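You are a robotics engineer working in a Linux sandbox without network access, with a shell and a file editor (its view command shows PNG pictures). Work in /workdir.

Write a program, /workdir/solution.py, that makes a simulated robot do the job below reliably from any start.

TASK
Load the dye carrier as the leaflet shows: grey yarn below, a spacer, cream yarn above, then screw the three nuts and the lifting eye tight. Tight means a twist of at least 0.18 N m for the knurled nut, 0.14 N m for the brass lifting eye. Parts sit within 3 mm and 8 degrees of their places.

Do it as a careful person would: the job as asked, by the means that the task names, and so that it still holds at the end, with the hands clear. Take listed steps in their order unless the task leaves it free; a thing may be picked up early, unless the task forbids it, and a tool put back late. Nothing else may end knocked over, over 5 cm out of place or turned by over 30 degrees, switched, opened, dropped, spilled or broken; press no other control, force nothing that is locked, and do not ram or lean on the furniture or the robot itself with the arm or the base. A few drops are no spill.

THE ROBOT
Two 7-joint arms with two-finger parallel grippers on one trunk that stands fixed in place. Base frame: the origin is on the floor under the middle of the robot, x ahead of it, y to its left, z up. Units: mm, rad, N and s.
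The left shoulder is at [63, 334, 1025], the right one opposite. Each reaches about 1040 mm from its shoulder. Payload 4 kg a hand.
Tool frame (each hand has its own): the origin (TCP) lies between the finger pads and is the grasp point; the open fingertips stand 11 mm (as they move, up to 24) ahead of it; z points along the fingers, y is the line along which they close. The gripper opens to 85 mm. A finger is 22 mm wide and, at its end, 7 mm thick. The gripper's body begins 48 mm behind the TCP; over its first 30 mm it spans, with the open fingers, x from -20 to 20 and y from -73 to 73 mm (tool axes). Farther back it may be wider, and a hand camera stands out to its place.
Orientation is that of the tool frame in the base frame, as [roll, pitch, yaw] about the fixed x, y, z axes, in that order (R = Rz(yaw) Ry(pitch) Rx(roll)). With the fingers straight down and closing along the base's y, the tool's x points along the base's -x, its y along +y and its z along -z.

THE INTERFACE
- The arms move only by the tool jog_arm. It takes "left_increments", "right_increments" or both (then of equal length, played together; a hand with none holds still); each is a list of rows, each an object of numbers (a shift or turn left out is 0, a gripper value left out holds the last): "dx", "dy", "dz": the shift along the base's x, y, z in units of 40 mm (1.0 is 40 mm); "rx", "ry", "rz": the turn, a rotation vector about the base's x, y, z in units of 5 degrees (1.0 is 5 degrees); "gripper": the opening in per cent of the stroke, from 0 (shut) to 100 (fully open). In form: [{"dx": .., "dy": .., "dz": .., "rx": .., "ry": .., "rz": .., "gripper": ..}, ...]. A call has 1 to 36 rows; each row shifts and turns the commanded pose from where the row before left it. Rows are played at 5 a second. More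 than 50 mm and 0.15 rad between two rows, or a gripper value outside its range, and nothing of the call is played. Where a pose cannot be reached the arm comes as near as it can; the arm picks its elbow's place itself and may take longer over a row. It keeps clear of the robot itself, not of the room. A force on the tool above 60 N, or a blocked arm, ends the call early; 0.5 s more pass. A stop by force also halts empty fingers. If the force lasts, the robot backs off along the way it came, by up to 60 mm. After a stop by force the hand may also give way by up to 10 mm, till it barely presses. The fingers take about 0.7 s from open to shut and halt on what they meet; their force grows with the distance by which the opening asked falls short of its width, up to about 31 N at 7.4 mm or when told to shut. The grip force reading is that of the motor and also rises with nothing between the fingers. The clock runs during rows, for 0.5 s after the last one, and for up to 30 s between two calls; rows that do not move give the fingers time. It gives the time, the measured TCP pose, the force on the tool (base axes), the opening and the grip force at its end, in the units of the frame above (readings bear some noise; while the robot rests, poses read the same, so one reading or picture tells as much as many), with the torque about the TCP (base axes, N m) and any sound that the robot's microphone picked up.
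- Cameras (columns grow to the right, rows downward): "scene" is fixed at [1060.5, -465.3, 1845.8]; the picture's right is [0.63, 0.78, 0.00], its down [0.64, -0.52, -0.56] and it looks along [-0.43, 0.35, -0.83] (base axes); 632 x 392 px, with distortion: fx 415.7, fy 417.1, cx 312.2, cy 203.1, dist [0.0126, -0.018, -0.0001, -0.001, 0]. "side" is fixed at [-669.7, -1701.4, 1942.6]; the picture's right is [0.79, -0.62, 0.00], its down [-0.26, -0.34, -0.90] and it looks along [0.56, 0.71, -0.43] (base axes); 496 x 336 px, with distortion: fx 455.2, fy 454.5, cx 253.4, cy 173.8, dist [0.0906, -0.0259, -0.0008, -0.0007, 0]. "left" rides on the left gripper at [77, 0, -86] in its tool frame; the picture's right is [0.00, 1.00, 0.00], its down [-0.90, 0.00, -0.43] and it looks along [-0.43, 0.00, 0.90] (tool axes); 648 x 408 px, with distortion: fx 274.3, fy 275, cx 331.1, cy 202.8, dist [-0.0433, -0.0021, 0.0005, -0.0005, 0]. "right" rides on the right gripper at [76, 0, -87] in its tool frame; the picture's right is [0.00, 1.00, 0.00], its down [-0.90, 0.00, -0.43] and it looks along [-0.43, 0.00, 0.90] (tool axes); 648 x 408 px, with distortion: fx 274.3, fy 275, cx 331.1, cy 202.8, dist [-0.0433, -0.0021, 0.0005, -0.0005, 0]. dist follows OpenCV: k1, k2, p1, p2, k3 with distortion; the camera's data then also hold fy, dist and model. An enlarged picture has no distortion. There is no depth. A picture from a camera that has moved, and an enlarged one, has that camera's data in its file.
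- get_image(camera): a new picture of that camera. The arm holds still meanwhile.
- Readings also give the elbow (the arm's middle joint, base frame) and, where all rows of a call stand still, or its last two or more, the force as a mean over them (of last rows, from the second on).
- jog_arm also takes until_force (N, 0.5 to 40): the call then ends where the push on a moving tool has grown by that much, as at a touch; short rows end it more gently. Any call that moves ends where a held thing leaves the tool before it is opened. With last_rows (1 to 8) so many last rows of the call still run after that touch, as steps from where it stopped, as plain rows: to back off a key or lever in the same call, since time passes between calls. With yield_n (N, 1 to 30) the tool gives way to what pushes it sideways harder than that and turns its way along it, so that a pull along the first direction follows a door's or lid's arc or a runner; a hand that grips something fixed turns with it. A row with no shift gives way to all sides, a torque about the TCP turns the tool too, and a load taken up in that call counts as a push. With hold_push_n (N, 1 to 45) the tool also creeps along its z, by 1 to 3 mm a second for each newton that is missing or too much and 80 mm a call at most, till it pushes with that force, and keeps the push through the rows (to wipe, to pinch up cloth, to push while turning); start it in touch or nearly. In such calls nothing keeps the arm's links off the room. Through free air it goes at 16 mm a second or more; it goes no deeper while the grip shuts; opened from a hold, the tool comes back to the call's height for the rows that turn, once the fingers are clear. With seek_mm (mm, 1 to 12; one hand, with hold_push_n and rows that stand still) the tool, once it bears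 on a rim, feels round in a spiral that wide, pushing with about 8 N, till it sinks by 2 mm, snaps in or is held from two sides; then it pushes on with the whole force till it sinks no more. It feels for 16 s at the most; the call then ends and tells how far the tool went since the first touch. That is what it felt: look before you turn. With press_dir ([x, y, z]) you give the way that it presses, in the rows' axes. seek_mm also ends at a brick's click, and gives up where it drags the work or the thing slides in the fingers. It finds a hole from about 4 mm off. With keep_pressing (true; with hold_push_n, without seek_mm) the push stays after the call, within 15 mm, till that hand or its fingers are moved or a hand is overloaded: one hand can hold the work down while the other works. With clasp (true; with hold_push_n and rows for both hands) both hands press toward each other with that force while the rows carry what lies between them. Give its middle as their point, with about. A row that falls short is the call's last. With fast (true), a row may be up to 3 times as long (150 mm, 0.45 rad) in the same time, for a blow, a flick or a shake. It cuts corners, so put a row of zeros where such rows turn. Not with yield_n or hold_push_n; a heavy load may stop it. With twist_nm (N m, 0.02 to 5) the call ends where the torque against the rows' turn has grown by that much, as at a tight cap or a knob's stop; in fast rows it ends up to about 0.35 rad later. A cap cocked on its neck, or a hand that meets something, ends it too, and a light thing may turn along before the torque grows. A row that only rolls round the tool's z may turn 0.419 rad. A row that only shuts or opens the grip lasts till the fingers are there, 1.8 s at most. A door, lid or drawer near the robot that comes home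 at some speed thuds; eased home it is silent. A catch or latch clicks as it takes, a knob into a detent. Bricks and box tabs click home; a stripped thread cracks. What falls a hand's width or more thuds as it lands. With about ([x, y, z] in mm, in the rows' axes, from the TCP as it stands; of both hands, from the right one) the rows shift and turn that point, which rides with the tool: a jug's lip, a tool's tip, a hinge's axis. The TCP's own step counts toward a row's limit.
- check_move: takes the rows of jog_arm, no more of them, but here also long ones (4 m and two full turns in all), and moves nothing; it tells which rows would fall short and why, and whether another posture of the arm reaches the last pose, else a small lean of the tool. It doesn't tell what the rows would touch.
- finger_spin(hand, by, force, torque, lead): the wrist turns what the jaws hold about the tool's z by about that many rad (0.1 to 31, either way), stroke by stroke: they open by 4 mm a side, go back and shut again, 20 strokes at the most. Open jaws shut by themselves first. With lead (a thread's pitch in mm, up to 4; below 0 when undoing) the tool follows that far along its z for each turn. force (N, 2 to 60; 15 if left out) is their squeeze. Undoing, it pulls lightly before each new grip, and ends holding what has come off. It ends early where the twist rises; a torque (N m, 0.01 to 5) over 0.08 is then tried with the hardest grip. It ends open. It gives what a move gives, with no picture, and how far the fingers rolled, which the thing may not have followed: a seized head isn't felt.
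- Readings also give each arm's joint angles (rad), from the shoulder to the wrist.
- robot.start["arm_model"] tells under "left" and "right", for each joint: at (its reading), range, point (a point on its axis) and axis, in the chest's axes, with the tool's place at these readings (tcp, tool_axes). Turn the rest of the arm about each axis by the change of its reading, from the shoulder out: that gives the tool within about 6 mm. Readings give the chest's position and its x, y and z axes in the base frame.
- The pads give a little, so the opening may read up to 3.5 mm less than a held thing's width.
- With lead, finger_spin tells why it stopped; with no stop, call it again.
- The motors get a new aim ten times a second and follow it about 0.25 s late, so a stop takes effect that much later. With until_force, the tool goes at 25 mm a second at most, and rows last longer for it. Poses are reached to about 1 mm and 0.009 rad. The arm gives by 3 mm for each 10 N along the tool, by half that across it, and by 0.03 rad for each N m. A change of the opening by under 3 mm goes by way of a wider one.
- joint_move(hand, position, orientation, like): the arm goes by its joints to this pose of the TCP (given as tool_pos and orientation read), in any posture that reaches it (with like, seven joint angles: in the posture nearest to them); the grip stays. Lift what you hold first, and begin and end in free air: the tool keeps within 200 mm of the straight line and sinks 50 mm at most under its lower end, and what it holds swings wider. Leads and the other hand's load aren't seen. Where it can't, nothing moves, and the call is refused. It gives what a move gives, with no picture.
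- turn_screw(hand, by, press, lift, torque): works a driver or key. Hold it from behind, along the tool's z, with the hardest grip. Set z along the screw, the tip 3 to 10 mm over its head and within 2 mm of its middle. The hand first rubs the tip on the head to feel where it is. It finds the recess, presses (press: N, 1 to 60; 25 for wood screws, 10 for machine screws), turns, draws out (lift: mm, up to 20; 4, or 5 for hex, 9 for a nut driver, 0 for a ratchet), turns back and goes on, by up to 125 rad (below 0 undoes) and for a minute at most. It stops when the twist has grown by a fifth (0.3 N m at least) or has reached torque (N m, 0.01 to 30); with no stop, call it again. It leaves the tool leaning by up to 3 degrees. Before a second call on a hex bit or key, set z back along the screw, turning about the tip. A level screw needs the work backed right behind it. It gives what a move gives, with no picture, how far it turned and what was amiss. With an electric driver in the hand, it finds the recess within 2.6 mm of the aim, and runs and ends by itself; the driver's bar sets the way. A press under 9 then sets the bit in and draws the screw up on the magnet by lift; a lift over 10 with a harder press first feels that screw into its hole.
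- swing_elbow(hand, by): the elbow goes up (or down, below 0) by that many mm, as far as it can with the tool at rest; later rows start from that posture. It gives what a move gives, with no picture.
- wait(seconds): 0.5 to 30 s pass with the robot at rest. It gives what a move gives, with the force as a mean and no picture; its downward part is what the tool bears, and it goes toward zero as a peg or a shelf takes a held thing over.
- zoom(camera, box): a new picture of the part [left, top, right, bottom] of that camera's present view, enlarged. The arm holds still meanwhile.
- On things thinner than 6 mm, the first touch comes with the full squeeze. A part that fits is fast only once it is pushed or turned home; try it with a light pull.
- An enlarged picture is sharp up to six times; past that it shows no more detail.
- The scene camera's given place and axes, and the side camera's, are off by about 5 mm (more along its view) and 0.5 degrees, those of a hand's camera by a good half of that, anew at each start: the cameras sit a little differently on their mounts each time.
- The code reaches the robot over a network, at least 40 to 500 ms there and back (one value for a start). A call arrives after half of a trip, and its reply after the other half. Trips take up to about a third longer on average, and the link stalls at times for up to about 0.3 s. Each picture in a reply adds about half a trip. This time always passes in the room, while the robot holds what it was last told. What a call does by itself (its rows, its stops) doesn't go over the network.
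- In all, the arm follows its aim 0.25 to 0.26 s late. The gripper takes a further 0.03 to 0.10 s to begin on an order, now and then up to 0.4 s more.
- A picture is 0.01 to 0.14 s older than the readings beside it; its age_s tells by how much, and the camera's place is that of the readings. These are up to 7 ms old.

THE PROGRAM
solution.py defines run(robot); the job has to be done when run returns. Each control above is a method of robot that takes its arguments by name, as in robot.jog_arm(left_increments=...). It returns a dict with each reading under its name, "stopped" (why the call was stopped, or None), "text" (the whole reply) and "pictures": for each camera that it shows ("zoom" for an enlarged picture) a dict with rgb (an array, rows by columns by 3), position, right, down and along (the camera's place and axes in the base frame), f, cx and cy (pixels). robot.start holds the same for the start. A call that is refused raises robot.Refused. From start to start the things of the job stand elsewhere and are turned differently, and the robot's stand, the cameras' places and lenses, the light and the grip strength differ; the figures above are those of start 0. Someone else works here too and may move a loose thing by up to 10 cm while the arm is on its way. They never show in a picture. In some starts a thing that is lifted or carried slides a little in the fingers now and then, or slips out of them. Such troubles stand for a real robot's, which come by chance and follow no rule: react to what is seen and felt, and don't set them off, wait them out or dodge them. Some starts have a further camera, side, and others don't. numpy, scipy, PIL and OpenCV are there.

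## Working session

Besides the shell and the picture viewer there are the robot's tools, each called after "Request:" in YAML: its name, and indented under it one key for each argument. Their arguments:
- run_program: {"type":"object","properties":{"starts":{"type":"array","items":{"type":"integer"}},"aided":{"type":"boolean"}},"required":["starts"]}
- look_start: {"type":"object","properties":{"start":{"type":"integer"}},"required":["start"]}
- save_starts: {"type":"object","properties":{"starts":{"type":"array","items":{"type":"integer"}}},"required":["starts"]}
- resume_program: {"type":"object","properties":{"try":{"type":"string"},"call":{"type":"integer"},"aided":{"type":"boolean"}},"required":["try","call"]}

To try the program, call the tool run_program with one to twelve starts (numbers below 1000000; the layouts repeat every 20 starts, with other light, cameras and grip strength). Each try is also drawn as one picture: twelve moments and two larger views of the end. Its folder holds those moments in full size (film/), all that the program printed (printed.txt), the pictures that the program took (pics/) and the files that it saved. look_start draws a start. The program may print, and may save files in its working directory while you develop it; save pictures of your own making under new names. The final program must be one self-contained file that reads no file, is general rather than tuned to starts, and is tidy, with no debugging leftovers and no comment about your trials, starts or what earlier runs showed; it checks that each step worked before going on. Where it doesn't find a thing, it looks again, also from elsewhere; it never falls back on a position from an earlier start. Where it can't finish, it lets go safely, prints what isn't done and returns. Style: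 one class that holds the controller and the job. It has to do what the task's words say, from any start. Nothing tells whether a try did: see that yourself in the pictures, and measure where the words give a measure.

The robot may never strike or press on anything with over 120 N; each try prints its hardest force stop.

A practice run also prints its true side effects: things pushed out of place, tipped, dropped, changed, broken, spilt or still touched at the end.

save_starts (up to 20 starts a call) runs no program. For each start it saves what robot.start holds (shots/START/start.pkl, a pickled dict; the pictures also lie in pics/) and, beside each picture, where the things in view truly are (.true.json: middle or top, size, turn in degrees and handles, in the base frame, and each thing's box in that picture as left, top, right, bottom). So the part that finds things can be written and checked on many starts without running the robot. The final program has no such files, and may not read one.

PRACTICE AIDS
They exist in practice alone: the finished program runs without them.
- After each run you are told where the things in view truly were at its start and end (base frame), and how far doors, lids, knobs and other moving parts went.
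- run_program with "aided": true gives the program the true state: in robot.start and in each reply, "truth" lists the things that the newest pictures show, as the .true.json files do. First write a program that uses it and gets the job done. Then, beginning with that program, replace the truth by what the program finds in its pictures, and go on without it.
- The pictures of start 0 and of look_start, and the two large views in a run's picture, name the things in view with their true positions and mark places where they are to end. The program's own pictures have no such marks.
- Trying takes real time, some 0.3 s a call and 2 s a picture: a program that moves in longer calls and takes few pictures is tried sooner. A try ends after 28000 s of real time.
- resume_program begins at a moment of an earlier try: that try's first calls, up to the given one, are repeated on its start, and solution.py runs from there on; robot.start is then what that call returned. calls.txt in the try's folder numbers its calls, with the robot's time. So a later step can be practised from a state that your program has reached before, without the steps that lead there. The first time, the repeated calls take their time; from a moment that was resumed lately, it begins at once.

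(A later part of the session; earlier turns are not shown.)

View /workdir/start0/pics/000_scene.png

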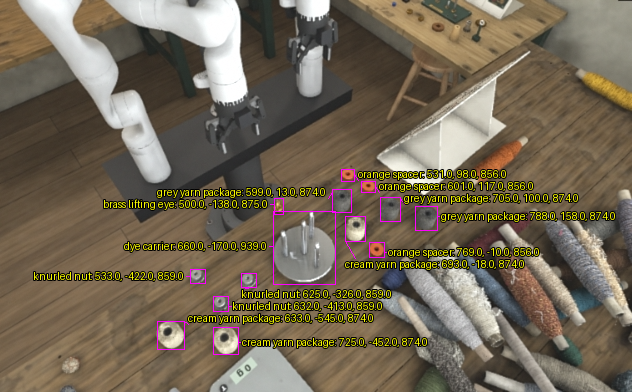

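```bash
cd /workdir; ls runs; ls runs/013_start5; cat mk.py plantest.py off.py ds.py
```

```text
002_start0
003_start0
004_start0
005_start0
006_start0
007_start0
008_start0
008_start1
008_start10
008_start11
008_start2
008_start3
008_start4
008_start5
008_start6
008_start7
008_start8
008_start9
009_start0
009_start1
009_start7
009_start9
010_start0
011_start0
012_start0
013_start0
013_start1
013_start11
013_start12
013_start14
013_start16
013_start18
013_start19
013_start2
013_start3
013_start5
013_start7
calls.txt
film
film.png
log.txt
pics
pics.jsonl
printed.txt
solution.py
import sys,cv2,numpy as np
# usage: mk.py out cols scale files...
out,cols,sc=sys.argv[1],int(sys.argv[2]),float(sys.argv[3])
ims=[]
for f in sys.argv[4:]:
    im=cv2.imread(f); im=cv2.resize(im,None,fx=sc,fy=sc,interpolation=cv2.INTER_CUBIC if sc>1 else cv2.INTER_AREA)
    cv2.putText(im,f.split('/')[-1][:-4],(3,14),0,0.5,(0,255,255),1); ims.append(im)
H=max(i.shape[0] for i in ims);W=max(i.shape[1] for i in ims)
rows=-(-len(ims)//cols); M=np.zeros((rows*H,cols*W,3),np.uint8)
for k,i in enumerate(ims): M[k//cols*H:k//cols*H+i.shape[0],k%cols*W:k%cols*W+i.shape[1]]=i
cv2.imwrite(out,M)
import pickle,json,glob,sys,time,numpy as np
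src=''.join(open(f'src/{n}.py').read() for n in('a_head','b_arms','c_plan'))
exec(src)
class R: pass
KN={'grey':'grey','cream':'cream','orange':'spacer','knurled':'nut','brass':'eye'}
def layout(s):
    T={}
    for f in glob.glob(f'shots/{s}/pics/*.true.json'):
        for x in json.load(open(f))['things']:
            if 'size' in x: T[(x['name'],tuple(x['centre']))]=x
    try:
        for x in json.load(open(f'runs/008_start{s}/log.json'))['truth']: T[(x['name'],tuple(x['centre']))]=x
    except Exception: pass
    return list(T.values())
if __name__=='__main__':
  for s in map(int,sys.argv[1:]):
    r=R(); r.start=pickle.load(open(f'shots/{s}/start.pkl','rb')); J=CarrierLoader(r); T=layout(s)
    C=[t for t in T if t['name']=='dye carrier']; C=C[0]['centre'] if C else [660,-70]
    J.carrier=np.array([C[0],C[1],0.]); L=[t for t in T if t['name']=='leaflet']
    l,yaw=(L[0]['centre'],L[0]['yaw']) if L else ([C[0]-50,C[1]+600],-90)
    J.easel=J.easel_spheres(np.array([l[0],l[1],850.]),yaw+90)
    for t in T:
        if t['name'].split()[-1] in('package','spacer','nut','eye'):
            k=KN[t['name'].split()[0]]; J.parts.append(Record(kind=k,foot=np.array([*t['centre'][:2],850.]),yaw=t['yaw'],radius=KINDS[k].radius,height=KINDS[k].height))
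    J.pose={h:J.rest_pose(h) for h in HANDS}; t0=time.time(); o=f'{s} {C[:2]}:'; J.state=dict(J.state)
    for k in KINDS:
        rods=[POST] if k=='eye' else [0,1,2]; o+=f' |{k[0]}'
        while rods:
            m=J.choose(k,rods)
            if not m: o+=' NONE'; [J.loaded[i].append(k) for i in rods]; break
            h=m.hand; tilt=m.pose[4]; off=J.grip_offset(k,tilt); J.state[h+'_gripper_width']=KINDS[k].width+16
            for oh in HANDS:
                if oh!=h: J.pose[oh]=J.rest_pose(oh)
            hov=raised(m.pose,HOVER); n1=n2='X'
            try: n1=len(J.route(h,hov))
            except RuntimeError: pass
            J.pose[h]=hov
            J.parts=[p for p in J.parts if p is not m.part]; m.part.offset=off; J.held[h]=m.part; J.state[h+'_gripper_width']=KINDS[k].width
            c,yaw,z=J.place_plan(h,k,m.rod,off,tilt); g=J.pose_for(J.tip(m.rod)+UP*14,off,yaw,tilt)
            try: n2=len(J.route(h,g))
            except RuntimeError: pass
            J.pose[h]=raised(g,20); J.held[h]=None
            o+=f' {h[0]}{m.rod}t{tilt:.0f}d{z-KINDS[k].rest:.0f}'+f'[{n1}{n2}]'
            J.loaded[m.rod].append(k); rods.remove(m.rod)
            if k in TWIST:
                p=J.stroke_plan(k,m.rod,h)
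                o+=f'({p.hand[0]}t{p.tilt},{p.high-p.low:.0f})' if p else '(NONE)'
    print(o,f'{time.time()-t0:.0f}s',flush=True)
# offline harness on recorded pictures
import sys,pickle,time,numpy as np,cv2,ds
from scipy.spatial.transform import Rotation
np.set_printoptions(suppress=True,linewidth=200,precision=2)
src=''.join(open('src/'+f).read() for f in sys.modules['__main__'].__dict__.get('FILES',('a_head.py','b_arms.py','c_plan.py','d_fit.py','d_see.py')))
exec(compile(src,'sol','exec'),globals())
class Fake:
    Refused=KeyError
    def __init__(s,n): s.start=pickle.load(open(f'shots/{n%20}/start.pkl','rb'))
LOG=[]
CarrierLoader.note=lambda s,*a: LOG.append(a)
def make(n): return CarrierLoader(Fake(n))
def setstate(c,l):
    h=l['hand']; c.state=dict(c.state); c.state[h+'_tool_pos']=l['p']; c.state[h+'_orientation']=Rotation.from_matrix(l['R']).as_euler('xyz'); c.state[h+'_gripper_width']=l['opening']; c.pose[h]=np.array(l['pose']); c.loaded=l['loaded']
def getview(c,l):
    setstate(c,l); j=ds.loadpic(l['file']); v=c.view_of(l['hand'],j); v.rgb=j['rgb']; return v
def woodof(views):
    px=np.vstack([v.image[:220:4,::4].reshape(-1,3) for v in views]); w=np.percentile(px[:,1],70)
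    return np.median(px[np.abs(px[:,1]-w)<.12],0)
def draw(c,v,body,others=(),z=1,im=None,col=(0,255,0)):
    if im is None:
        im=v.rgb[:,:,::-1].copy(); im[v.free==0]=im[v.free==0]*.7+np.array([60,0,0]); im=cv2.resize(im,None,fx=z,fy=z,interpolation=cv2.INTER_CUBIC)
    p,n,_=c.contour(v,body,others)
    for a in c.project(v,p): cv2.circle(im,tuple((((a+.5)*z-.5)*16).round().astype(int).tolist()),16,col,-1,cv2.LINE_AA,4)
    return im
def tile(ims,cols,out='/tmp/a.png',sc=1):
    ims=[cv2.resize(i,None,fx=sc,fy=sc,interpolation=cv2.INTER_AREA) for i in ims] if sc!=1 else ims
    H=max(i.shape[0] for i in ims);W=max(i.shape[1] for i in ims); M=np.zeros((-(-len(ims)//cols)*H,cols*W,3),np.uint8)
    for k,i in enumerate(ims): M[k//cols*H:k//cols*H+i.shape[0],k%cols*W:k%cols*W+i.shape[1]]=i
    cv2.imwrite(out,M)
def truecar(l):
    t=[t for t in l['truth'] if t['name']=='dye carrier']
    return np.array([*t[0]['centre'][:2],t[0]['yaw']+90.]) if t else None
KN={'grey':'grey','cream':'cream','orange':'spacer','knurled':'nut','brass':'eye'}
def kindof(t): return KN.get(t['name'].split()[0]) if t['name'].split()[-1] in('package','spacer','nut','eye') else None
def gaps(c,v,body,reach,others=(),band=None):
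    P,N,C=c.contour(v,body,others); steps=np.linspace(-reach,reach,41)
    S=c.edges(v,P+steps[:,None,None]*N,N,C,band or .3)
    k=S.argmax(0); return P,N,steps[k],saturated(S.max(0))
def label(P,body):
    out=[]
    for p,in zip(P):
        best=None
        for it in body:
            q=(p-it.foot)@it.frame; r=np.hypot(*q[:2]); rad=it.frame@unit(q*[1,1,0])
            for d,(R,b,t) in enumerate(DRUMS[it.kind]):
                if abs(r-abs(R))<.01 and b-.01<q[2]<t+.01: best=((it.kind,d,'bot' if q[2]<b+.01 else 'top' if q[2]>t-.01 else 'side'),rad,it.frame[:,2])
        out.append(best or (('other',0,''),np.zeros(3),UP))
    return out
def collect(acc,c,v,body,reach,others=()):
    P,N,g,w=gaps(c,v,body,reach,others)
    for (k,rad,up),n,gg,ww in zip(label(P,body),N,g,w): acc.setdefault(k,[]).append((n@rad,n@up,gg,ww))
def report(acc,reach):
    for k in sorted(acc):
        a=np.array(acc[k]); A=a[:,:2] if k[0]!='other' else np.c_[np.ones(len(a)),np.zeros(len(a))]; w=a[:,3]
        for _ in range(20):
            x=np.linalg.solve(A.T*w@A+np.eye(2)*1,A.T*w@a[:,2]); w=a[:,3]/(1+((a[:,2]-A@x)/.4)**2)**2
        print(k,len(a),'dr,dz',x,'trust %.2f inl %.2f'%(a[:,3].mean(),w.mean()),'hist',np.histogram(a[:,2],np.linspace(-reach,reach,13),weights=a[:,3])[0].astype(int))
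def ready(n):
    c=make(n); M=pickle.load(open('mounts.pkl','rb'))
    for h in HANDS: c.mount[h],c.wood[h]=M[n,h]
    return c
def near(l,kind,p,lim=40):
    T=[t for t in l['truth'] if kindof(t)==kind and np.linalg.norm(t['centre']-p)<lim]
    return min(T,key=lambda t:np.linalg.norm(t['centre']-p)) if T else None
import json,glob,os,numpy as np,cv2
def loadpic(f):
    j=json.load(open(f[:-4]+'.json')); j['rgb']=cv2.imread(f)[:,:,::-1].copy(); j['file']=f
    for k in ('position','right','down','along','dist'):
        if k in j: j[k]=np.array(j[k],float)
    return j
def run(n,pre='013'):
    d=f'runs/{pre}_start{n}'
    fs=sorted((f for f in glob.glob(d+'/pics/*.png') if not os.path.basename(f).startswith('000')),key=lambda f:int(os.path.basename(f).split('_')[0]))
    L=[json.loads(l) for l in open(d+'/pics.jsonl')]
    assert len(L)==len(fs),(len(L),len(fs))
    for l,f in zip(L,fs): l['file']=f
    return L
STARTS=[0,1,2,3,5,7,11,12,14,16,18,19]
```

```bash
cd /workdir; cat runs/013_start1/printed.txt | head -30; grep -v " turn " runs/013_start1/log.txt | cut -c1-170 | head -120
```

```text
tight {0, 1, 2, 3}
45.5 survey 13
45.5 view right [ 598. -176. 1077.   15.   25. -100.]
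49.9 view right [ 618. -181. 1063.   15.   15.    0.]
53.6 view right [ 542. -170. 1033.   -0.   48.    0.]
56.2 view right [ 603. -195. 1077.   15.   25.  100.]
64.7 view left [ 619. -123. 1077.  -40.   25. -100.]
69.8 view left [ 619. -136. 1059.  -40.   20.    0.]
73.7 view left [ 592.  -73. 1033.  -55.   48.    0.]
76.2 view left [ 606. -138. 1077.  -40.   25.  100.]
80.5 move grey ('right', 2, array([645.,  61., 900.,  24.,  29.,   0.]), array([654.,  65., 850.]))
108.5 hold [-0.9 -1.  -0.2] 0
115.7 lower grey 32.5 32.0 [0. 0. 0.] [-0.5  0.3 -0.3]
120.1 seated [(array([0. , 0.3, 0. ]), 0)]
120.1 move grey ('left', 1, array([766., 106., 899.,  -7.,  36.,   0.]), array([778., 104., 850.]))
146.4 hold [-0.2  0.1  0.5] 0
153.9 lower grey 25.7 24.0 [0. 0. 0.] [-0.2 -0.2 -0.8]
158.3 seated [(array([-1. ,  0.7,  0. ]), 0)]
158.3 move grey ('right', 0, array([569.,  93., 903.,  40.,   8.,   0.]), array([571.,  95., 850.]))
182.0 hold [-0.8 -0.4  0.1] 0
188.1 lower grey 62.0 60.0 [0. 0. 0.] [-0.7  0.1 -0.8]
191.9 seated [(array([-1.,  0.,  0.]), 0)]
191.9 move spacer ('right', 1, array([644., -41., 875.,  56.,   0.,   0.]), array([644., -41., 850.]))
212.9 hold [-0.1 -0.2  0.5] 0
218.2 lower spacer 89.6 84.0 [0. 0. 0.] [-1.4  0.6  1. ]
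220.6 lower spacer 84.3 84.0 [1.8 0.  0. ] [-3.9  1.6  1.4]
224.9 seated [(array([ 1. , -0.3,  0. ]), 0)]
224.9 move spacer ('right', 0, array([568.,   1., 877.,  33.,   8.,   0.]), array([569.,   2., 850.]))
243.5 hold [ 0.9 -0.3 -0.4] 0
248.4 lower spacer 96.9 88.0 [0. 0. 0.] [-1.   0.7  0.7]
251.1 lower spacer 95.6 88.0 [1.8 0.  0. ] [-3.9 -0.9  0.5]
254.0 lower spacer 89.9 88.0 [ 0.8 -0.2  0. ] [-4.  -0.1  0.4]
258.4 seated [(array([0., 0., 0.]), 0)]
258.4 move spacer ('right', 2, array([728., -38., 878.,  24.,  15.,   0.]), array([731., -37., 850.]))
275.5 hold [-0.1  0.2 -1. ] 1
280.8 lower spacer 78.3 76.0 [0. 0. 0.] [2.4 0.8 1.5]
284.8 seated [(array([0. , 0.3, 0. ]), 0)]
284.8 move cream ('right', 2, array([ 667., -474.,  903.,  -13.,    0.,    0.]), array([ 667., -474.,  850.]))
304.8 hold [-0.2  0.7 -0.2] 0
309.8 lower cream 85.0 84.0 [0. 0. 0.] [ 0.2 -1.  -0.9]
313.5 seated [(array([0. , 0.3, 0. ]), 0)]
313.5 move cream ('right', 0, array([ 515., -154.,  902.,   21.,   15.,    0.]), array([ 520., -152.,  850.]))
332.9 hold [ 0.5 -0.1  0.3] 0
337.9 lower cream 84.1 84.0 [0. 0. 0.] [-0.1  0.7 -0.3]
341.6 seated [(array([0., 0., 0.]), 0)]
341.6 move cream ('right', 1, array([ 809., -284.,  901.,    3.,   22.,    0.]), array([ 817., -284.,  850.]))
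359.6 hold [-0.1  0.1 -0.3] 0
364.7 lower cream 84.1 84.0 [0. 0. 0.] [2.  1.9 0.4]
368.3 seated [(array([-1. , -0.3,  0. ]), 0)]
368.3 move nut ('right', 2, array([ 541., -313.,  880.,    2.,    0.,    0.]), array([ 541., -313.,  850.]))
386.0 hold [-0.  -0.2 -0.5] 0
389.2 lower nut 139.3 139.4 [0. 0. 0.] [0.2 0.1 0. ]
393.0 seated [(array([ 0. , -0.7, -0.4]), 0)]
393.0 screw namespace(cost=np.float64(25.84695652173913), hand='right', tilt=0, high=np.float64(116.45733686610502), low=np.float64(1.4573368661050239), axis=array([ 635.
551.5 screwed 2195.689327884955 True
555.3 seated [(array([0. , 0.3, 0. ]), 0)]
555.3 move nut ('right', 1, array([ 634., -395.,  880.,   14.,    0.,    0.]), array([ 634., -395.,  850.]))
574.7 hold [-0.3 -0.9  0.6] 0
577.9 lower nut 142.3 139.4 [0. 0. 0.] [-1.9 -1.4 -0.7]
580.5 lower nut 143.7 139.4 [1.8 0.  0. ] [-1.4 -0.2  0.1]
583.3 lower nut 139.0 139.4 [0.  1.8 0. ] [-0.4  0.2  0.4]
587.1 seated [(array([ 0. , -0.3, -0.4]), 0)]
587.1 screw namespace(cost=np.float64(27.042727272727273), hand='right', tilt=0, high=np.float64(-5.539520541613186), low=np.float64(-115.53952054161319), axis=array([ 63
1840.4 screwed 3240.526958813453 False
1842.9 screw namespace(cost=np.float64(27.042727272727273), hand='right', tilt=0, high=np.float64(-5.539520541613186), low=np.float64(-115.53952054161319), axis=array([ 6
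1925.9 screwed 81.77648521167285 True
1929.9 CARRIER [ 660. -170.   -1.]
1929.9 seated [(array([0. , 0.7, 0. ]), 0)]
1929.9 move nut ('right', 0, array([ 704., -297.,  881.,   -7.,    8.,    0.]), array([ 706., -297.,  850.]))
1948.2 hold [ 0.5 -0.7  0.4] 0
1951.5 lower nut 139.4 139.4 [0. 0. 0.] [-0.1  0.   0.4]
1955.3 seated [(array([ 0. ,  0.9, -0.4]), 0)]
1955.3 screw namespace(cost=np.float64(52.14333333333334), hand='right', tilt=8, high=np.float64(48.743693278605875), low=np.float64(-41.256306721394125), axis=array([ 70
2146.0 screwed 2153.355116129666 True
2149.8 seated [(array([0. , 0.9, 0. ]), 0)]
2149.8 move eye ('right', 3, array([ 591., -462.,  880.,   26.,    8.,    0.]), array([ 593., -461.,  850.]))
2168.4 hold [0.  0.8 0.7] 0
2171.8 lower eye 173.4 174.0 [0. 0. 0.] [1.2 0.  0.9]
2176.3 seated [(array([0., 0., 0.]), 0)]
2176.3 screw namespace(cost=np.float64(45.942727272727275), hand='right', tilt=8, high=np.float64(69.9183362216673), low=np.float64(-40.0816637783327), axis=array([ 660.,
2360.7 screwed 2149.602189465088 True
2364.8 seated [(array([ 0. ,  0. , -0.5]), 0)]
```

```bash
cd /workdir; awk '$1>587 && $1<680' runs/013_start1/log.txt | cut -c1-200 | head -50; echo ...; awk '$1>1820 && $1<1930' runs/013_start1/log.txt | cut -c1-200 | sed -n '1,14p;50,70p'
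```

```text
587.1 seated [(array([ 0. , -0.3, -0.4]), 0)]
587.1 screw namespace(cost=np.float64(27.042727272727273), hand='right', tilt=0, high=np.float64(-5.539520541613186), low=np.float64(-115.53952054161319), axis=array([ 635.        , -126.69872981,  85
595.6 turn -6 [ 635.  -126.8  850. ] [ 0.1 -0.4  0. ] [ 0.01  0.05 -0.03] 27.3 13.0 
598.4 turn -116 [ 635.  -126.8  850. ] [-0.5 -0.7  0.9] [-0.02 -0.02  0.03] 26.1 9.2 
602.2 turn -6 [ 635.  -126.8  850. ] [ 2.8 -1.2  0.4] [-0.12 -0.04  0.01] 28.0 19.7 
604.8 turn -116 [ 635.  -126.8  850. ] [ 1.1 -0.8 -0.4] [-0.02 -0.03 -0.05] 28.0 20.2 
608.6 turn -6 [ 635.  -126.8  850. ] [-0.6 -0.2  0.1] [0.   0.01 0.01] 26.8 12.9 
611.3 turn -116 [ 635.1 -126.8  850. ] [ 0.6 -2.4  0.2] [-0.03  0.02 -0.01] 26.8 12.6 
615.4 turn -6 [ 635.1 -126.7  850. ] [ 2.  -1.2  1.5] [-0.02  0.    0.01] 27.5 19.6 
618.0 turn -116 [ 635.1 -126.7  850. ] [ 2.9 -1.9  1.7] [-0.04 -0.14  0.02] 27.5 19.4 
621.9 turn -6 [ 635.1 -126.8  850. ] [-0.9 -0.5  0.4] [ 0.   -0.01  0.  ] 27.1 20.0 
624.5 turn -116 [ 635.1 -126.8  850. ] [-0.8 -0.6 -0.8] [ 0.03  0.02 -0.05] 27.1 19.6 
628.4 turn -6 [ 635.1 -126.8  850. ] [-0.1 -0.2  2.4] [-0.02  0.    0.02] 27.1 17.8 
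631.0 turn -116 [ 635.1 -126.8  850. ] [-0.2  0.   2.9] [0.03 0.05 0.02] 25.6 13.4 
635.4 turn -6 [ 635.1 -126.8  850. ] [-0.1  0.1  0.6] [0.   0.01 0.02] 28.1 20.4 
638.0 turn -116 [ 635.1 -126.8  850. ] [ 1.1 -0.7  0.2] [-0.01  0.02  0.04] 28.1 19.9 
642.4 turn -6 [ 635.1 -126.9  850. ] [-1.1 -1.1  0.2] [0.02 0.   0.02] 26.7 16.0 
645.0 turn -116 [ 635.1 -126.9  850. ] [-0.9 -0.1 -0.7] [-0.01  0.02 -0.01] 26.1 14.5 
649.5 turn -6 [ 635.1 -126.9  850. ] [-0.1 -0.5  2.5] [0.   0.02 0.01] 27.9 20.3 
652.2 turn -116 [ 635.  -126.9  850. ] [-0.4  0.6  2.6] [0.03 0.02 0.04] 27.9 19.6 
656.2 turn -6 [ 635.  -126.9  850. ] [ 0.2 -0.4  0. ] [0.02 0.   0.05] 26.7 16.5 
658.8 turn -116 [ 635.  -126.9  850. ] [-0.3  1.   1.5] [0.03 0.02 0.02] 26.3 16.1 
662.9 turn -6 [ 635.  -126.7  850. ] [-0.1  0.2 -0.8] [0.   0.   0.04] 27.7 20.2 
665.5 turn -116 [ 635.  -126.8  850. ] [ 2.6 -0.2  0.8] [-0.02 -0.05  0.02] 27.7 19.9 
669.4 turn -6 [ 635.  -126.7  850. ] [ 0.9 -0.2  0.7] [-0.01 -0.02  0.02] 27.3 18.3 
672.0 turn -116 [ 635.  -126.7  850. ] [ 1.7 -0.4  2.4] [-0.07 -0.01  0.  ] 26.7 18.0 
676.3 turn -6 [ 635.  -126.8  850. ] [ 0.7 -0.8 -0.2] [-0.02 -0.03  0.01] 27.5 19.5 
679.0 turn -116 [ 635.  -126.8  850. ] [-2.6 -1.7 -0.9] [ 0.01 -0.04 -0.01] 27.4 18.6 
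...
1826.3 turn -23 [ 635.1 -126.3  850. ] [0.4 1.  0.2] [ 0.01 -0.02  0.02] 26.6 34.5 
1835.9 turn -6 [ 635.1 -126.2  850. ] [ 0.3 -0.1  0.4] [-0.04 -0.03  0.16] 27.9 19.5 
1840.4 turn -116 [ 635.1 -126.2  850. ] [-1.1  0.2  0. ] [ 0.03 -0.06 -0.03] 26.3 14.5 
1840.4 screwed 3240.526958813453 False
1842.9 screw namespace(cost=np.float64(27.042727272727273), hand='right', tilt=0, high=np.float64(-5.539520541613186), low=np.float64(-115.53952054161319), axis=array([ 635.        , -126.69872981,  8
1851.5 turn -6 [ 635.  -126.5  850. ] [0.3 1.8 0.6] [ 0.05  0.01 -0.01] 28.0 15.6 
1853.2 turn -31 [ 635.  -126.5  850. ] [ 0.1  0.5 -0.2] [ 0.01 -0.05  0.03] 25.9 11.2 ght hand): the torque grew by the amount asked; th
1855.4 turn -6 [ 635.  -126.4  850. ] [ 0.5  0.2 -0.4] [-0.09 -0.04  0.13] 27.9 33.6 
1863.8 turn -23 [ 635.  -126.4  850. ] [ 1.9 -1.   0.5] [ 0.   -0.08  0.02] 26.6 33.6 
1874.0 turn -6 [ 635.  -126.3  850. ] [ 2.6 -1.   2.4] [-0.05 -0.08  0.05] 28.2 16.2 
1875.7 turn -32 [ 635.  -126.3  850. ] [-0.4 -1.4  1.5] [ 0.03 -0.02  0.07] 26.3 11.7 ght hand): the torque grew by the amount asked; th
1877.9 turn -6 [ 635.  -126.3  850. ] [-0.1 -0.2  0.5] [ 0.14 -0.02  0.14] 28.2 33.6 
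1887.5 turn -23 [ 635.  -126.4  850. ] [ 0.2 -1.1  0.2] [-0.08 -0.07 -0.05] 26.8 34.0 
1897.2 turn -6 [ 635.  -126.3  850. ] [2.5 1.4 0.7] [ 0.03 -0.03  0.04] 28.0 18.0 
```

```bash
cd /workdir; for s in 0 1 2 3 5 7 11 12 14 16 18 19; do echo "== $s: $(grep -E ' screw ' runs/013_start$s/log.txt | sed -E 's/.*hand=.(l|r)[a-z]*., tilt=([0-9]+), high=np.float64\((-?[0-9]+)\.[0-9]*\), low=np.float64\((-?[0-9]+)\..*/\1 t\2 \3..\4;/' | tr '\n' ' ') | $(grep screwed runs/013_start$s/log.txt | awk '{printf "%d:%d%s ", $1,$3,substr($4,1,1)}')"; done
```

```text
== 0: r t0 116..1; r t0 -5..-115; r t0 -5..-115; r t8 48..-46; r t8 48..-46; r t8 69..-40;  | 853:2515T 2199:3241F 3351:1514T 4604:3245F 7803:3252F 8004:2147T 
== 1: r t0 116..1; r t0 -5..-115; r t0 -5..-115; r t8 48..-41; r t8 69..-40;  | 551:2195T 1840:3240F 1925:81T 2146:2153T 2360:2149T 
== 2: r t0 117..2; r t0 -4..-114; r t0 54..-55; r t0 75..-34;  | 504:2210T 715:2159T 884:2175T 1089:2149T 
== 3: r t0 114..4; r t0 55..-54; r t0 172..62; r t0 82..-27;  | 527:2136T 1029:2497T 1200:2130T 1372:2149T 
== 5: r t0 116..1; l t0 -5..-115; r t15 42..-37;  | 518:2224T 703:2146T 1022:2268T 
== 7: r t0 115..5; l t29 33..-106; r t15 41..-28; r t15 78..-31;  | 606:2142T 818:2261T 1148:2363T 1367:2147T 
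== 11: r t8 103..-6; l t0 -4..-119; l t22 30..-34; r t29 85..-24;  | 596:2145T 787:2212T 1051:2125T 1266:2155T 
== 12: r t0 117..2; r t0 -4..-114; r t0 54..-55; r t0 75..-34;  | 549:2217T 735:2142T 1016:2127T 1209:2146T 
== 14: r t0 117..2; l t0 -4..-119; r t8 48..-46; r t0 80..-29;  | 621:2298T 908:2253T 1160:2267T 1344:2150T 
== 16: r t0 175..65; r t0 118..3; l t0 56..-58; l t0 24..-85;  | 542:2138T 721:2219T 962:2203T 1149:2148T 
== 18: r t0 116..1; l t0 -5..-115; l t15 24..-45; r t8 84..-25;  | 581:2206T 772:2130T 1081:2397T 1309:2150T 
== 19: r t0 114..4; l t8 1..-108; r t22 35..-24; l t29 24..-85;  | 622:2137T 828:2144T 1125:2492T 1349:2159T 
```

```bash
cd /workdir; for s in 2 3 19; do echo "== $s"; grep -B5 screwed runs/013_start$s/log.txt | cut -c1-150 | sed -E 's/\[ ?[0-9.]+ +-?[0-9.]+ +850\. *\]//; s/ght hand\): the |ft hand\): the //'; done
```

```text
== 2
486.9 turn 3  [ 0.2 -0.4 -0.7] [-0.02 -0.03 -0.03] 25.7 12.2 
490.5 turn 118  [-0.1  0.   0.6] [-0.05 -0.02  0.01] 27.9 24.5 
492.1 turn 92  [-0.8  1.  -0.3] [ 0.05  0.01 -0.18] 27.9 24.8 torque grew by the amount asked; th
494.3 turn 118  [-1.9 -1.1  0.2] [-0.06  0.04  0.04] 26.9 28.9 
504.1 turn 103  [0.4 0.4 0. ] [-0.02 -0.18  0.02] 26.1 28.5 itorque grew by the amount asked; t
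504.1 screwed 2210.88493986837 True
--
698.0 turn -114  [-0.8 -0.1  3.1] [-0.03 -0.05  0.03] 25.8 13.0 
701.9 turn -4  [ 0.3  0.5 -0.1] [-0.06 -0.03  0.03] 28.1 24.7 
704.6 turn -74  [-1.4 -1.2 -0.1] [ 0.04  0.   -0.16] 27.8 24.5 itorque grew by the amount asked; t
707.3 turn -4  [-0.4 -0.7  0.5] [ 0.   -0.03  0.06] 26.3 28.9 
715.5 turn -19  [-0.3 -0.5 -0.1] [ 0.05 -0.03  0.04] 26.0 29.0 itorque grew by the amount asked; t
715.5 screwed 2159.839622163176 True
--
867.7 turn -56  [-0.2  1.   2.5] [ 0.04  0.06 -0.03] 28.1 25.4 
871.4 turn 54  [-0.6 -0.9 -0.7] [-0.01 -0.04  0.01] 26.4 13.8 
874.5 turn -31  [0.6 0.3 0.8] [ 0.01  0.   -0.02] 25.9 13.2 itorque grew by the amount asked; t
877.7 turn 54  [-0.9 -0.7  0.4] [-0.02 -0.01  0.06] 26.9 28.6 
884.5 turn 47  [-0.5  0.5  0. ] [-0.11 -0.04  0.08] 26.9 28.6 itorque grew by the amount asked; t
884.5 screwed 2175.458903595874 True
--
1075.2 turn 76  [0.1 0.1 0.1] [ 0.01 -0.01  0.03] 7.3 28.9 
1078.2 turn -14  [-0.6  0.3  0. ] [0.   0.01 0.11] 7.3 29.0 
1082.0 turn 76  [ 0.1 -0.5 -0.2] [-0.01  0.01  0.04] 34.2 27.8 
1082.9 turn 73  [-0.1  0.2  0.3] [-0.02 -0.02 -0.16] 34.2 28.6 torque grew by the amount asked; th
1089.4 turn 62  [0.1 0.3 0.3] [0.01 0.01 0.05] 34.2 28.2 itorque grew by the amount asked; t
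1089.4 screwed 2149.8333362402254 True
== 3
511.0 turn 97  [-0.2 -0.1 -0.3] [-0.04  0.1   0.14] 27.3 23.7 
520.9 turn 115  [ 0.5 -1.   2.2] [-0.09  0.06 -0.13] 26.2 18.6 
521.9 turn 108  [ 1.1  0.8 -0.3] [-0.02  0.03  0.05] 26.1 14.4 torque grew by the amount asked; th
523.7 turn 115  [-2.9 -0.9 -0.7] [ 0.03  0.03 -0.04] 26.3 24.2 
527.4 turn 110  [ 0.2  0.4 -0.4] [ 0.06  0.12 -0.09] 25.8 24.0 itorque grew by the amount asked; t
527.4 screwed 2136.7438458965594 True
--
1016.5 turn 38  [0.1 0.7 0. ] [0.04 0.03 0.12] 27.8 24.3 
1025.6 turn 55  [ 0.8 -0.2  0.3] [0.04 0.02 0.02] 27.2 18.8 
1026.4 turn 55  [-0.9  0.1  0. ] [-0.01 -0.04  0.  ] 27.5 19.1 torque grew by the amount asked; th
1028.4 turn 55  [-1.   0.3 -0.1] [0.06 0.05 0.01] 27.2 24.2 
1029.7 turn 55  [-0.8 -0.7 -0.1] [ 0.   -0.02  0.04] 27.7 24.0 torque grew by the amount asked; th
1029.7 screwed 2497.9338504665407 True
--
1182.0 turn 63  [0.1 1.  0.1] [ 0.03  0.01 -0.02] 27.2 19.0 
1186.1 turn 173  [ 0.4  0.1 -1.1] [ 0.07 -0.01  0.01] 27.2 18.9 
1188.1 turn 132  [-0.5 -0.2  0.4] [ 0.03 -0.04 -0.17] 25.4 13.6 torque grew by the amount asked; th
1190.6 turn 173  [ 0.5 -0.3  0.2] [0.   0.03 0.09] 26.2 23.8 
1200.3 turn 159  [ 0.3 -0.4  0. ] [-0.01  0.    0.06] 26.2 23.6 itorque grew by the amount asked; t
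1200.3 screwed 2130.7774835777177 True
--
1357.6 turn 82  [ 0.  -0.2 -1.2] [ 0.05 -0.03  0.01] 34.1 23.7 
1360.5 turn -8  [-0.3  0.4 -0.2] [-0.03 -0.01  0.02] 34.1 23.9 
1363.8 turn 82  [-1.2  0.7  0.2] [0.   0.01 0.03] 7.1 23.7 
1365.8 turn 41  [ 0.   0.3 -0.2] [-0.01 -0.05 -0.19] 7.1 23.6 torque grew by the amount asked; th
1372.2 turn 30  [-0.4 -0.3 -0.4] [-0.02 -0.02  0.11] 7.1 23.5 itorque grew by the amount asked; t
1372.2 screwed 2149.91892608912 True
== 19
605.2 turn 5  [ 0.1 -0.2  0.1] [-0.04  0.   -0.04] 25.8 13.8 
609.4 turn 115  [ 0.3  0.2 -0.3] [-0.02 -0.01  0.03] 27.9 26.5 
612.4 turn 67  [0.6 0.1 0.1] [-0.03  0.   -0.15] 25.7 18.5 torque grew by the amount asked; th
615.2 turn 115  [ 2.4  0.5 -0.4] [ 0.02 -0.06 -0.17] 26.3 44.7 
622.1 turn 105  [ 0.4  0.2 -0.7] [-0.15  0.01 -0.03] 25.7 45.0 itorque grew by the amount asked; t
622.1 screwed 2137.791260710099 True
--
808.8 turn -108  [ 1.1 -1.7  0.5] [-0.01  0.    0.02] 26.0 14.1 
813.1 turn 2  [0.5 2.5 0. ] [0.03 0.   0.01] 27.8 21.9 
816.0 turn -53  [0.6 0.4 0. ] [-0.01  0.01 -0.14] 26.0 14.2 torque grew by the amount asked; the
818.9 turn 2  [ 1.3 -0.1  0. ] [-0.03 -0.04 -0.05] 27.2 44.9 
828.2 turn -14  [-0.6 -0.9 -0.1] [ 0.07 -0.02 -0.1 ] 25.5 44.5 etorque grew by the amount asked; th
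828.2 screwed 2144.820287946066 True
--
1111.3 turn -25  [-1.9 -0.2  2.9] [-0.05  0.06  0.05] 26.4 13.5 
1115.0 turn 35  [-1.4  0.5  2.2] [ 0.01 -0.02 -0.04] 27.8 17.8 
1117.0 turn 3  [ 0.4  0.2 -0.2] [ 0.05 -0.02  0.08] 26.9 13.7 torque grew by the amount asked; th
1119.6 turn 35  [ 0.1 -1.4  0.1] [-0.12 -0.12  0.04] 28.1 45.2 
1125.0 turn 30  [ 0.6 -0.4  0.6] [ 0.17  0.09 -0.14] 28.1 45.2 itorque grew by the amount asked; t
1125.0 screwed 2492.531349349491 True
--
1338.7 turn 25  [-0.7 -2.1  0. ] [-0.01  0.01  0.  ] 33.9 44.8 
1341.9 turn -65  [-1.4  1.6 -0.4] [0.04 0.01 0.  ] 33.9 44.1 
1345.8 turn 25  [ 1.6 -1.8  0.7] [-0.03 -0.04  0.01] 6.9 44.5 
1348.2 turn -28  [ 0.2 -0.4  0.1] [-0.03  0.02  0.01] 6.9 44.6 torque grew by the amount asked; the
1349.6 turn -28  [-0.5 -0.3  0.7] [-0.05 -0.01  0.  ] 6.9 44.4 torque grew by the amount asked; the
1349.6 screwed 2159.60264239716 True
```

```bash
cd /workdir; grep -n "twist_nm" runs/013_start1/calls.txt | sed -n '1,3p' | cut -c1-300; tail -3 runs/013_start1/calls.txt | cut -c1-300; ls runs/012_start0 runs/011_start0 runs/007_start0; cat runs/007_start0/printed.txt | cut -c1-250 | tail -40
```

```text
1003 2365.4 s zoom
1004 2367.3 s jog_arm
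1005 2370.7 s jog_arm
runs/007_start0:
calls.txt
film
film.png
pics
printed.txt
solution.py

runs/011_start0:
calls.txt
film
film.png
log.txt
pics
printed.txt
solution.py

runs/012_start0:
calls.txt
film
film.png
log.txt
pics
printed.txt
solution.py
297.3 r [634.4, -213.4, 1015.5] [-3.119, -0.011, -1.752] F [-0.9, 0.5, 0.5] T [-0.09, -0.03, 0.49] w 27.0 31.1 q [0.4, 0.7, 0.4, 1.0, -0.2, 1.5, -1.8] 
298.5 r [634.4, -213.1, 1015.5] [-3.115, -0.009, -1.808] F [1.0, 0.0, -0.3] T [0.02, -0.05, 0.27] w 27.3 30.6 q [0.4, 0.7, 0.4, 1.0, -0.2, 1.5, -1.9] 
299.7 r [634.2, -213.6, 1015.4] [-3.116, -0.01, -1.866] F [0.5, 0.1, -0.2] T [0.16, 0.29, 0.27] w 27.8 31.0 q [0.4, 0.7, 0.4, 1.0, -0.2, 1.5, -1.9] 
300.9 r [634.0, -214.1, 1015.4] [-3.115, -0.007, -1.918] F [-1.6, -1.3, 0.9] T [0.01, 0.18, 0.38] w 27.8 30.6 q [0.4, 0.7, 0.4, 1.0, -0.2, 1.5, -2.0] 
302.1 r [634.3, -213.6, 1015.4] [-3.117, -0.009, -1.968] F [1.0, 1.6, 0.3] T [0.05, -0.1, 0.17] w 27.7 30.4 q [0.4, 0.7, 0.4, 1.0, -0.2, 1.5, -2.0] 
303.4 r [633.9, -214.1, 1015.4] [-3.116, -0.011, -2.026] F [-0.1, -1.2, 0.6] T [0.07, 0.25, 0.18] w 27.7 30.8 q [0.4, 0.7, 0.4, 1.0, -0.2, 1.5, -2.1] 
304.6 r [634.2, -213.5, 1015.4] [-3.117, -0.012, -2.075] F [-0.5, -1.0, -0.2] T [0.04, 0.03, 0.07] w 27.7 30.5 q [0.4, 0.7, 0.4, 1.0, -0.3, 1.5, -2.1] 
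305.8 r [634.2, -213.3, 1015.3] [-3.112, -0.01, -2.129] F [0.3, -0.4, 0.7] T [0.04, 0.15, 0.13] w 27.7 30.9 q [0.4, 0.7, 0.4, 1.0, -0.3, 1.5, -2.2] 
307.0 r [634.2, -213.4, 1015.4] [-3.114, -0.011, -2.183] F [-0.5, -0.8, 0.1] T [-0.03, -0.09, 0.12] w 27.7 31.0 q [0.4, 0.7, 0.5, 1.0, -0.3, 1.5, -2.2] 
308.2 r [634.0, -213.7, 1015.3] [-3.119, -0.012, -2.243] F [-2.1, 0.3, 0.3] T [0.1, 0.16, 0.09] w 27.4 31.2 q [0.4, 0.7, 0.5, 1.0, -0.3, 1.5, -2.3] 
   truth [('knurle', [635.0, -213.0, 991.0], -74.0, 0), ('knurle', [632.0, -413.0, 859.0], -120.0, 0), ('knurle', [533.0, -422.0, 859.0], -38.0, 0)]
309.4 r [634.5, -214.0, 1015.2] [-3.11, -0.012, -2.243] F [-0.1, -0.1, -0.6] T [0.01, 0.0, 0.01] w 44.8 0.0 q [0.4, 0.7, 0.5, 1.0, -0.3, 1.5, -2.3] 
310.2 r [634.5, -214.4, 1055.4] [-3.112, -0.009, -2.243] F [0.3, 0.9, -0.7] T [-0.04, 0.03, -0.01] w 44.8 0.1 q [0.4, 0.7, 0.5, 0.8, -0.3, 1.6, -2.3] 
small steps
311.0 r [634.2, -214.6, 1055.9] [-3.114, -0.007, -2.243] F [-0.2, -0.7, -0.1] T [0.02, -0.01, 0.02] w 44.8 0.1 q [0.4, 0.7, 0.5, 0.8, -0.3, 1.6, -2.3] 
311.9 r [634.2, -214.6, 1055.8] [-3.114, -0.007, -2.243] F [-0.9, 0.4, -0.5] T [-0.02, -0.02, -0.03] w 44.8 0.0 q [0.4, 0.7, 0.5, 0.8, -0.3, 1.6, -2.3] 
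312.7 r [634.8, -214.0, 1056.2] [-3.114, -0.007, -2.243] F [0.3, 0.8, -0.3] T [-0.02, -0.04, 0.02] w 44.8 0.0 q [0.4, 0.7, 0.5, 0.8, -0.3, 1.6, -2.3] 
313.5 r [634.7, -214.0, 1056.7] [-3.114, -0.007, -2.243] F [0.4, 0.2, 0.4] T [-0.04, -0.01, 0.01] w 44.8 0.0 q [0.4, 0.7, 0.5, 0.8, -0.3, 1.6, -2.3] 
314.3 r [634.7, -214.0, 1056.6] [-3.114, -0.007, -2.243] F [-0.5, 1.1, -0.7] T [0.02, -0.01, -0.02] w 44.8 0.0 q [0.4, 0.7, 0.5, 0.8, -0.3, 1.6, -2.3] 
315.1 r [635.2, -213.3, 1056.7] [-3.114, -0.007, -2.243] F [-0.1, -0.6, 0.0] T [-0.02, -0.04, -0.03] w 44.8 0.2 q [0.4, 0.7, 0.5, 0.8, -0.3, 1.6, -2.3] 
316.0 r [635.3, -213.4, 1056.5] [-3.114, -0.007, -2.243] F [-0.7, -0.7, 0.5] T [0.02, -0.01, 0.01] w 44.8 0.1 q [0.4, 0.7, 0.5, 0.8, -0.3, 1.6, -2.3] 
316.8 r [635.8, -213.9, 1056.7] [-3.114, -0.007, -2.243] F [0.6, 0.0, -0.4] T [-0.02, -0.04, -0.01] w 44.8 0.0 q [0.4, 0.7, 0.5, 0.8, -0.3, 1.6, -2.3] 
321.4 r [635.9, -212.7, 1056.7] [-3.114, -0.007, -2.243] F [0.1, -0.4, 0.2] T [-0.02, -0.01, 0.0] w 44.8 0.0 q [0.4, 0.7, 0.5, 0.8, -0.3, 1.6, -2.3] 
322.8 r [635.5, -212.4, 1056.0] [-3.116, -0.007, -1.892] F [0.0, 0.3, 0.5] T [0.02, 0.02, 0.02] w 44.8 0.1 q [0.4, 0.7, 0.4, 0.8, -0.2, 1.6, -2.0] 
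324.2 r [635.5, -211.6, 1054.9] [-3.112, -0.005, -2.239] F [0.3, 0.8, 0.7] T [0.01, -0.01, 0.03] w 44.8 0.1 q [0.4, 0.7, 0.5, 0.8, -0.3, 1.6, -2.3] 
325.6 r [635.5, -211.9, 1054.5] [-3.115, -0.007, -1.894] F [-0.3, 0.3, 0.8] T [-0.04, -0.02, 0.03] w 44.8 0.0 q [0.4, 0.7, 0.4, 0.8, -0.2, 1.6, -2.0] 
328.2 r [635.3, -211.9, 1052.7] [-3.115, -0.003, 2.913] F [1.0, 0.0, -0.4] T [-0.01, 0.04, 0.0] w 44.8 0.1 q [0.6, 1.1, 1.8, 0.8, -1.3, 2.0, -3.1] 
   >> right hand out of reach, approached as far as the arm can: row 4 (row 4: joint 6, 7 at its end (1 is at the shoulder); short by 1.0 mm and 0.087 rad)
Traceback (most recent call last):
  File "solution.py", line 69, in run
    b.go(h,d=[0,0,-1],R=Rz(-90)@b.cmd[h][1],ang=0.4)
    ~~~~^^^^^^^^^^^^^^^^^^^^^^^^^^^^^^^^^^^^^^^^^^^^
  File "solution.py", line 29, in go
    s.rep(h); raise Fail('short')
              ^^^^^^^^^^^^^^^^^^^
<run_path>.Fail: short
```

```bash
cd /workdir; for s in 0 1 2 3 5 7 11 12 14 16 18 19; do grep -HE -B1 -A3 "SLID" runs/013_start$s/log.txt | grep -E "hold|lower" | sed 's/runs.013_//; s/.log.txt//' | cut -c1-110; done | head -50; echo; grep -E "NOT SEEN|TIPPED|not in truth|CARRIER" runs/013_start*/log.txt | sed 's/runs.013_//; s/.log.txt//' | cut -c1-90 | awk '!/CARRIER/ || NR%6==0' | head -40
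```

```text
start2-339.9 hold [-0.8 -1.   4.3] 1
start2-340.9 hold [-0.2 -0.9 -1.2] 1
start2-345.4 lower cream 84.4 84.0 [0. 0. 0.] [0.6 0.  0.9]
start2-921.8 hold [-0.6  0.3  1.6] 2
start2-924.1 lower eye 172.3 174.0 [0. 0. 0.] [-0.7 -0.6  0.2]
start5-220.8 hold [ 1.2 -0.1 -1.3] 0
start5-224.5 lower spacer 120.7 84.0 [0. 0. 0.] [1.7 0.5 0.2]
start5-228.0 lower spacer 84.5 84.0 [1.8 0.  0. ] [-2.7 -0.4  0.7]
start7-102.7 hold [-7.   0.7  5.1] 6
start7-104.3 hold [-1.   0.1 -0.6] 7
start7-108.6 lower grey 110.1 24.0 [0. 0. 0.] [ 0.3 -0.3 -0.3]
start7-111.2 lower grey 104.8 24.0 [1.8 0.  0. ] [-1.4 -2.7 -5.1]
start7-137.9 hold [-2.  -0.3 -1.8] 2
start7-143.4 lower grey 74.2 24.0 [0. 0. 0.] [ 0.1 -0.8  0. ]
start7-147.9 lower grey 25.3 24.0 [1.8 0.  0. ] [-2.6  0.1 -0.3]
start7-307.0 hold [ 0.1 -0.2  1.6] 0
start7-310.7 lower spacer 125.8 76.0 [0. 0. 0.] [-0.1 -0.7  0.3]
start7-313.2 lower spacer 126.2 76.0 [1.8 0.  0. ] [-1.9  1.1  2.1]
start7-317.2 lower spacer 75.3 76.0 [0.  1.8 0. ] [ 0.3 -2.   0. ]
start14-225.6 hold [ 0.6  1.1 -0.9] 0
start14-230.1 lower spacer 83.6 84.0 [0. 0. 0.] [ 0.6 -0.6 -0.7]
start14-318.5 hold [0.  1.2 1. ] 0
start14-323.0 lower cream 82.9 84.0 [0. 0. 0.] [ 0.1  0.  -0.1]
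start19-103.2 hold [ 1.   0.9 -0.9] 0
start19-111.2 lower grey 25.1 24.0 [0. 0. 0.] [-0.3 -1.2  0.7]
start19-300.3 hold [-1.7 -0.2  0.1] 0
start19-305.5 lower spacer 81.0 80.0 [0. 0. 0.] [-0.7  0.2 -0.7]

start5:1072.4 TIPPED {'name': 'brass lifting eye', 'centre': [507.0, -54.0, 860.0], 'size'
start5:1098.4 TIPPED {'name': 'brass lifting eye', 'centre': [507.0, -54.0, 860.0], 'size'
start5:1123.8 TIPPED {'name': 'brass lifting eye', 'centre': [507.0, -54.0, 860.0], 'size'
start5:1149.2 TIPPED {'name': 'brass lifting eye', 'centre': [507.0, -54.0, 860.0], 'size'
start5:1178.0 TIPPED {'name': 'brass lifting eye', 'centre': [507.0, -54.0, 860.0], 'size'
start7:273.8 CARRIER [660. -70.   1.]
```

```bash
cd /workdir; cat t_hold2.py; cat t_parts.py; cat t_seat.py
```

```text
from off import *
D=[]
for n in ds.STARTS:
    L=ds.run(n); c=ready(n)
    for i,l in enumerate(L):
        if l['tag']!='hold': continue
        k=l['kind']; p,R=np.array(l['p']),np.array(l['R']); foot=p+R@l['offset']; H=KINDS[k].height
        t=near(l,k,foot+[0,0,H/2])
        if t is not None: D.append((n,c,l,getview(c,l),k,R,foot,H,t))

def ev(kinds=KINDS,show=None,sband=1.2,reaches=(4,3,2,1.5,1),spin=2,lat=.15):
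    E={}; rng=np.random.default_rng(0); ims=[]
    for n,c,l,v,k,R,foot,H,t in D:
        if k not in kinds: continue
        yaw=l['pose'][3]; foot=foot+UP*rng.uniform(0,5); fw=heading(yaw); ax=heading(yaw+90); g=UP*(KINDS[k].grip+6)
        bodies=[moved([thing(k,foot,yaw)],g-rotation(a*ax)@g,a*ax) for a in (0,)]
        b=c.search([v],bodies,grid([0],[0],np.arange(-14,5.)),sband)
        b,s=c.fit([v],b,np.array([[0,0,2,0,0,0],[*fw*lat,0,0,0],[*ax*.5,0,0,0],[*np.cross(g,ax)*np.radians(spin),*ax*spin],[0,0,0,0,0,5*(k=='eye')]]),reaches)
        mid=b[0].foot+b[0].frame[:,2]*H/2; lean=np.degrees(np.arcsin(b[0].frame[:,2]@heading(yaw)))
        e=[*((mid-t['centre'])@np.array([heading(yaw),UP]).T),lean if t['tilt']<2 else abs(lean)-t['tilt'],s]; E.setdefault(k,[]).append(e)
        if show and (abs(e[2])>show or t['tilt']>2): ims.append(draw(c,v,b)[:,90:560]); print(n,k,np.array(e),t['tilt'],l['tilt'])
    if ims: tile(ims[:10],5,sc=.85)
    return ' | '.join('%s x %.1f/%.1f z %.1f/%.1f l %.1f/%.1f/%.1f s %.2f'%(k,np.median(e[:,0]),abs(e[:,0]).max(),np.median(e[:,1]),abs(e[:,1]).max(),np.median(e[:,2]),np.percentile(abs(e[:,2]),85),abs(e[:,2]).max(),e[:,3].min()) for k,e in((k,np.array(e)) for k,e in E.items()))
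exec(sys.argv[1])
from off import *
exec(sys.argv[1] if len(sys.argv)>1 else '')
R={k:([],[]) for k in KINDS}; TT=[]
for n in ds.STARTS:
    L=ds.run(n); c=ready(n); V=[getview(c,l) for l in L[:8]]
    T=list({t['name']+str(t['centre']):t for l in L[:8] for t in l['truth']}.values())
    c.carrier=[truecar(l) for l in L[:8] if truecar(l) is not None][0]; t0=time.time()
    for k,size in KINDS.items():
        tr=np.array([t['centre'][:2] for t in T if kindof(t)==k]); hit=set()
        for rank,p in enumerate(c.blobs(V,k,size.radius,size.height*.6,12)):
            part,s=c.locate(V,k,p,[0],3,4); d=np.linalg.norm(tr-part.foot[:2],axis=1)
            if d.min()<8: R[k][0].append((s,d.min(),rank,np.linalg.norm(p[:2]-part.foot[:2]))); hit.add(d.argmin())
            else:
                oth=[kindof(t) for t in T if kindof(t) and np.linalg.norm(t['centre'][:2]-part.foot[:2])<35]
                R[k][1].append((round(s,2),n,rank,oth,(part.foot[:2]-c.carrier[:2]).round().tolist()))
        if len(hit)<len(tr): print('MISS',n,k,tr,hit)
    TT.append(time.time()-t0)
for k,(a,b) in R.items():
    a=np.array(a); print(k,'true share',np.percentile(a[:,0],[0,10,50]),'err %.1f rank %d blob off %.0f'%tuple(a[:,1:].max(0)),'nfalse',len(b)); print('   ',str(sorted(b,reverse=True)[:6]).replace('np.float64',''))
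print(np.mean(TT))
cv2.imwrite('/tmp/a.png',draw(c,V[0],c.carrier_body()))
from off import *
exec(sys.argv[1] if len(sys.argv)>1 else '')
E={};F={};ims=[];S={}
for n in ds.STARTS:
    L=ds.run(n); c=ready(n)
    for i,l in enumerate(L):
        if l['tag']=='sight':
            k=l['kind']; v=getview(c,l); c.carrier=[truecar(q) for q in L[:i] if truecar(q) is not None][-1]
            up=c.locate([v],k,np.array(l['foot'])+[3,-2,0],[0],2,14); 
            ly=c.locate([v],k,np.array(l['foot'])+[3,-2,0],FALLEN[k],2,14) if i%3==0 else Record(share=0)
            off=c.locate([v],k,np.array(l['foot'])+[22,-20,0],[0],2,14)
            S.setdefault(k,[]).append((up.share,ly.share/up.share,off.share))
        if l['tag']!='seated': continue
        k=l['kind']; v=getview(c,l); v2=getview(c,L[i+1]); c.carrier=truecar(L[i+1])+[1,-1,1]; q=[v2,v]; c.look=lambda *a:q.pop(0) if len(q)>1 else q[0]
        t=near(l,k,c.rod(l['rod'])+UP*(l['height']+KINDS[k].height/2)); LOG.clear(); t0=time.time()
        c.seen_on(l['hand'],l['rod'],k); r=LOG[-1]
        e=[r[3],r[4][2]-(t['centre'][2]-KINDS[k].height/2-850-KINDS[k].seat),np.hypot(*r[4][:2]),wrap(r[5]-t['yaw']-90,180)*(k=='eye'),LOG[0][1],time.time()-t0]
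        E.setdefault(k,[]).append(e)
        if abs(e[1])>3 or e[0]<.22: print(n,k,np.array(e),l['pose'][4])
        # wrong kind test: next kind is not there
        nk={'grey':'spacer','spacer':'cream','cream':'nut'}.get(k)
        if nk: q[:]=[v2,v]; c.seen_on(l['hand'],l['rod'],nk); F.setdefault(nk,[]).append(LOG[-1][3])
for k,e in E.items(): e=np.array(e); print(k,'mean',e.mean(0),'min',e.min(0),'max',e.max(0),'absent max',np.percentile(F.get(k,[0]),[50,90,100]))
for k,e in S.items(): e=np.array(e); print('sight',k,'min',e.min(0),'max',e.max(0))
```

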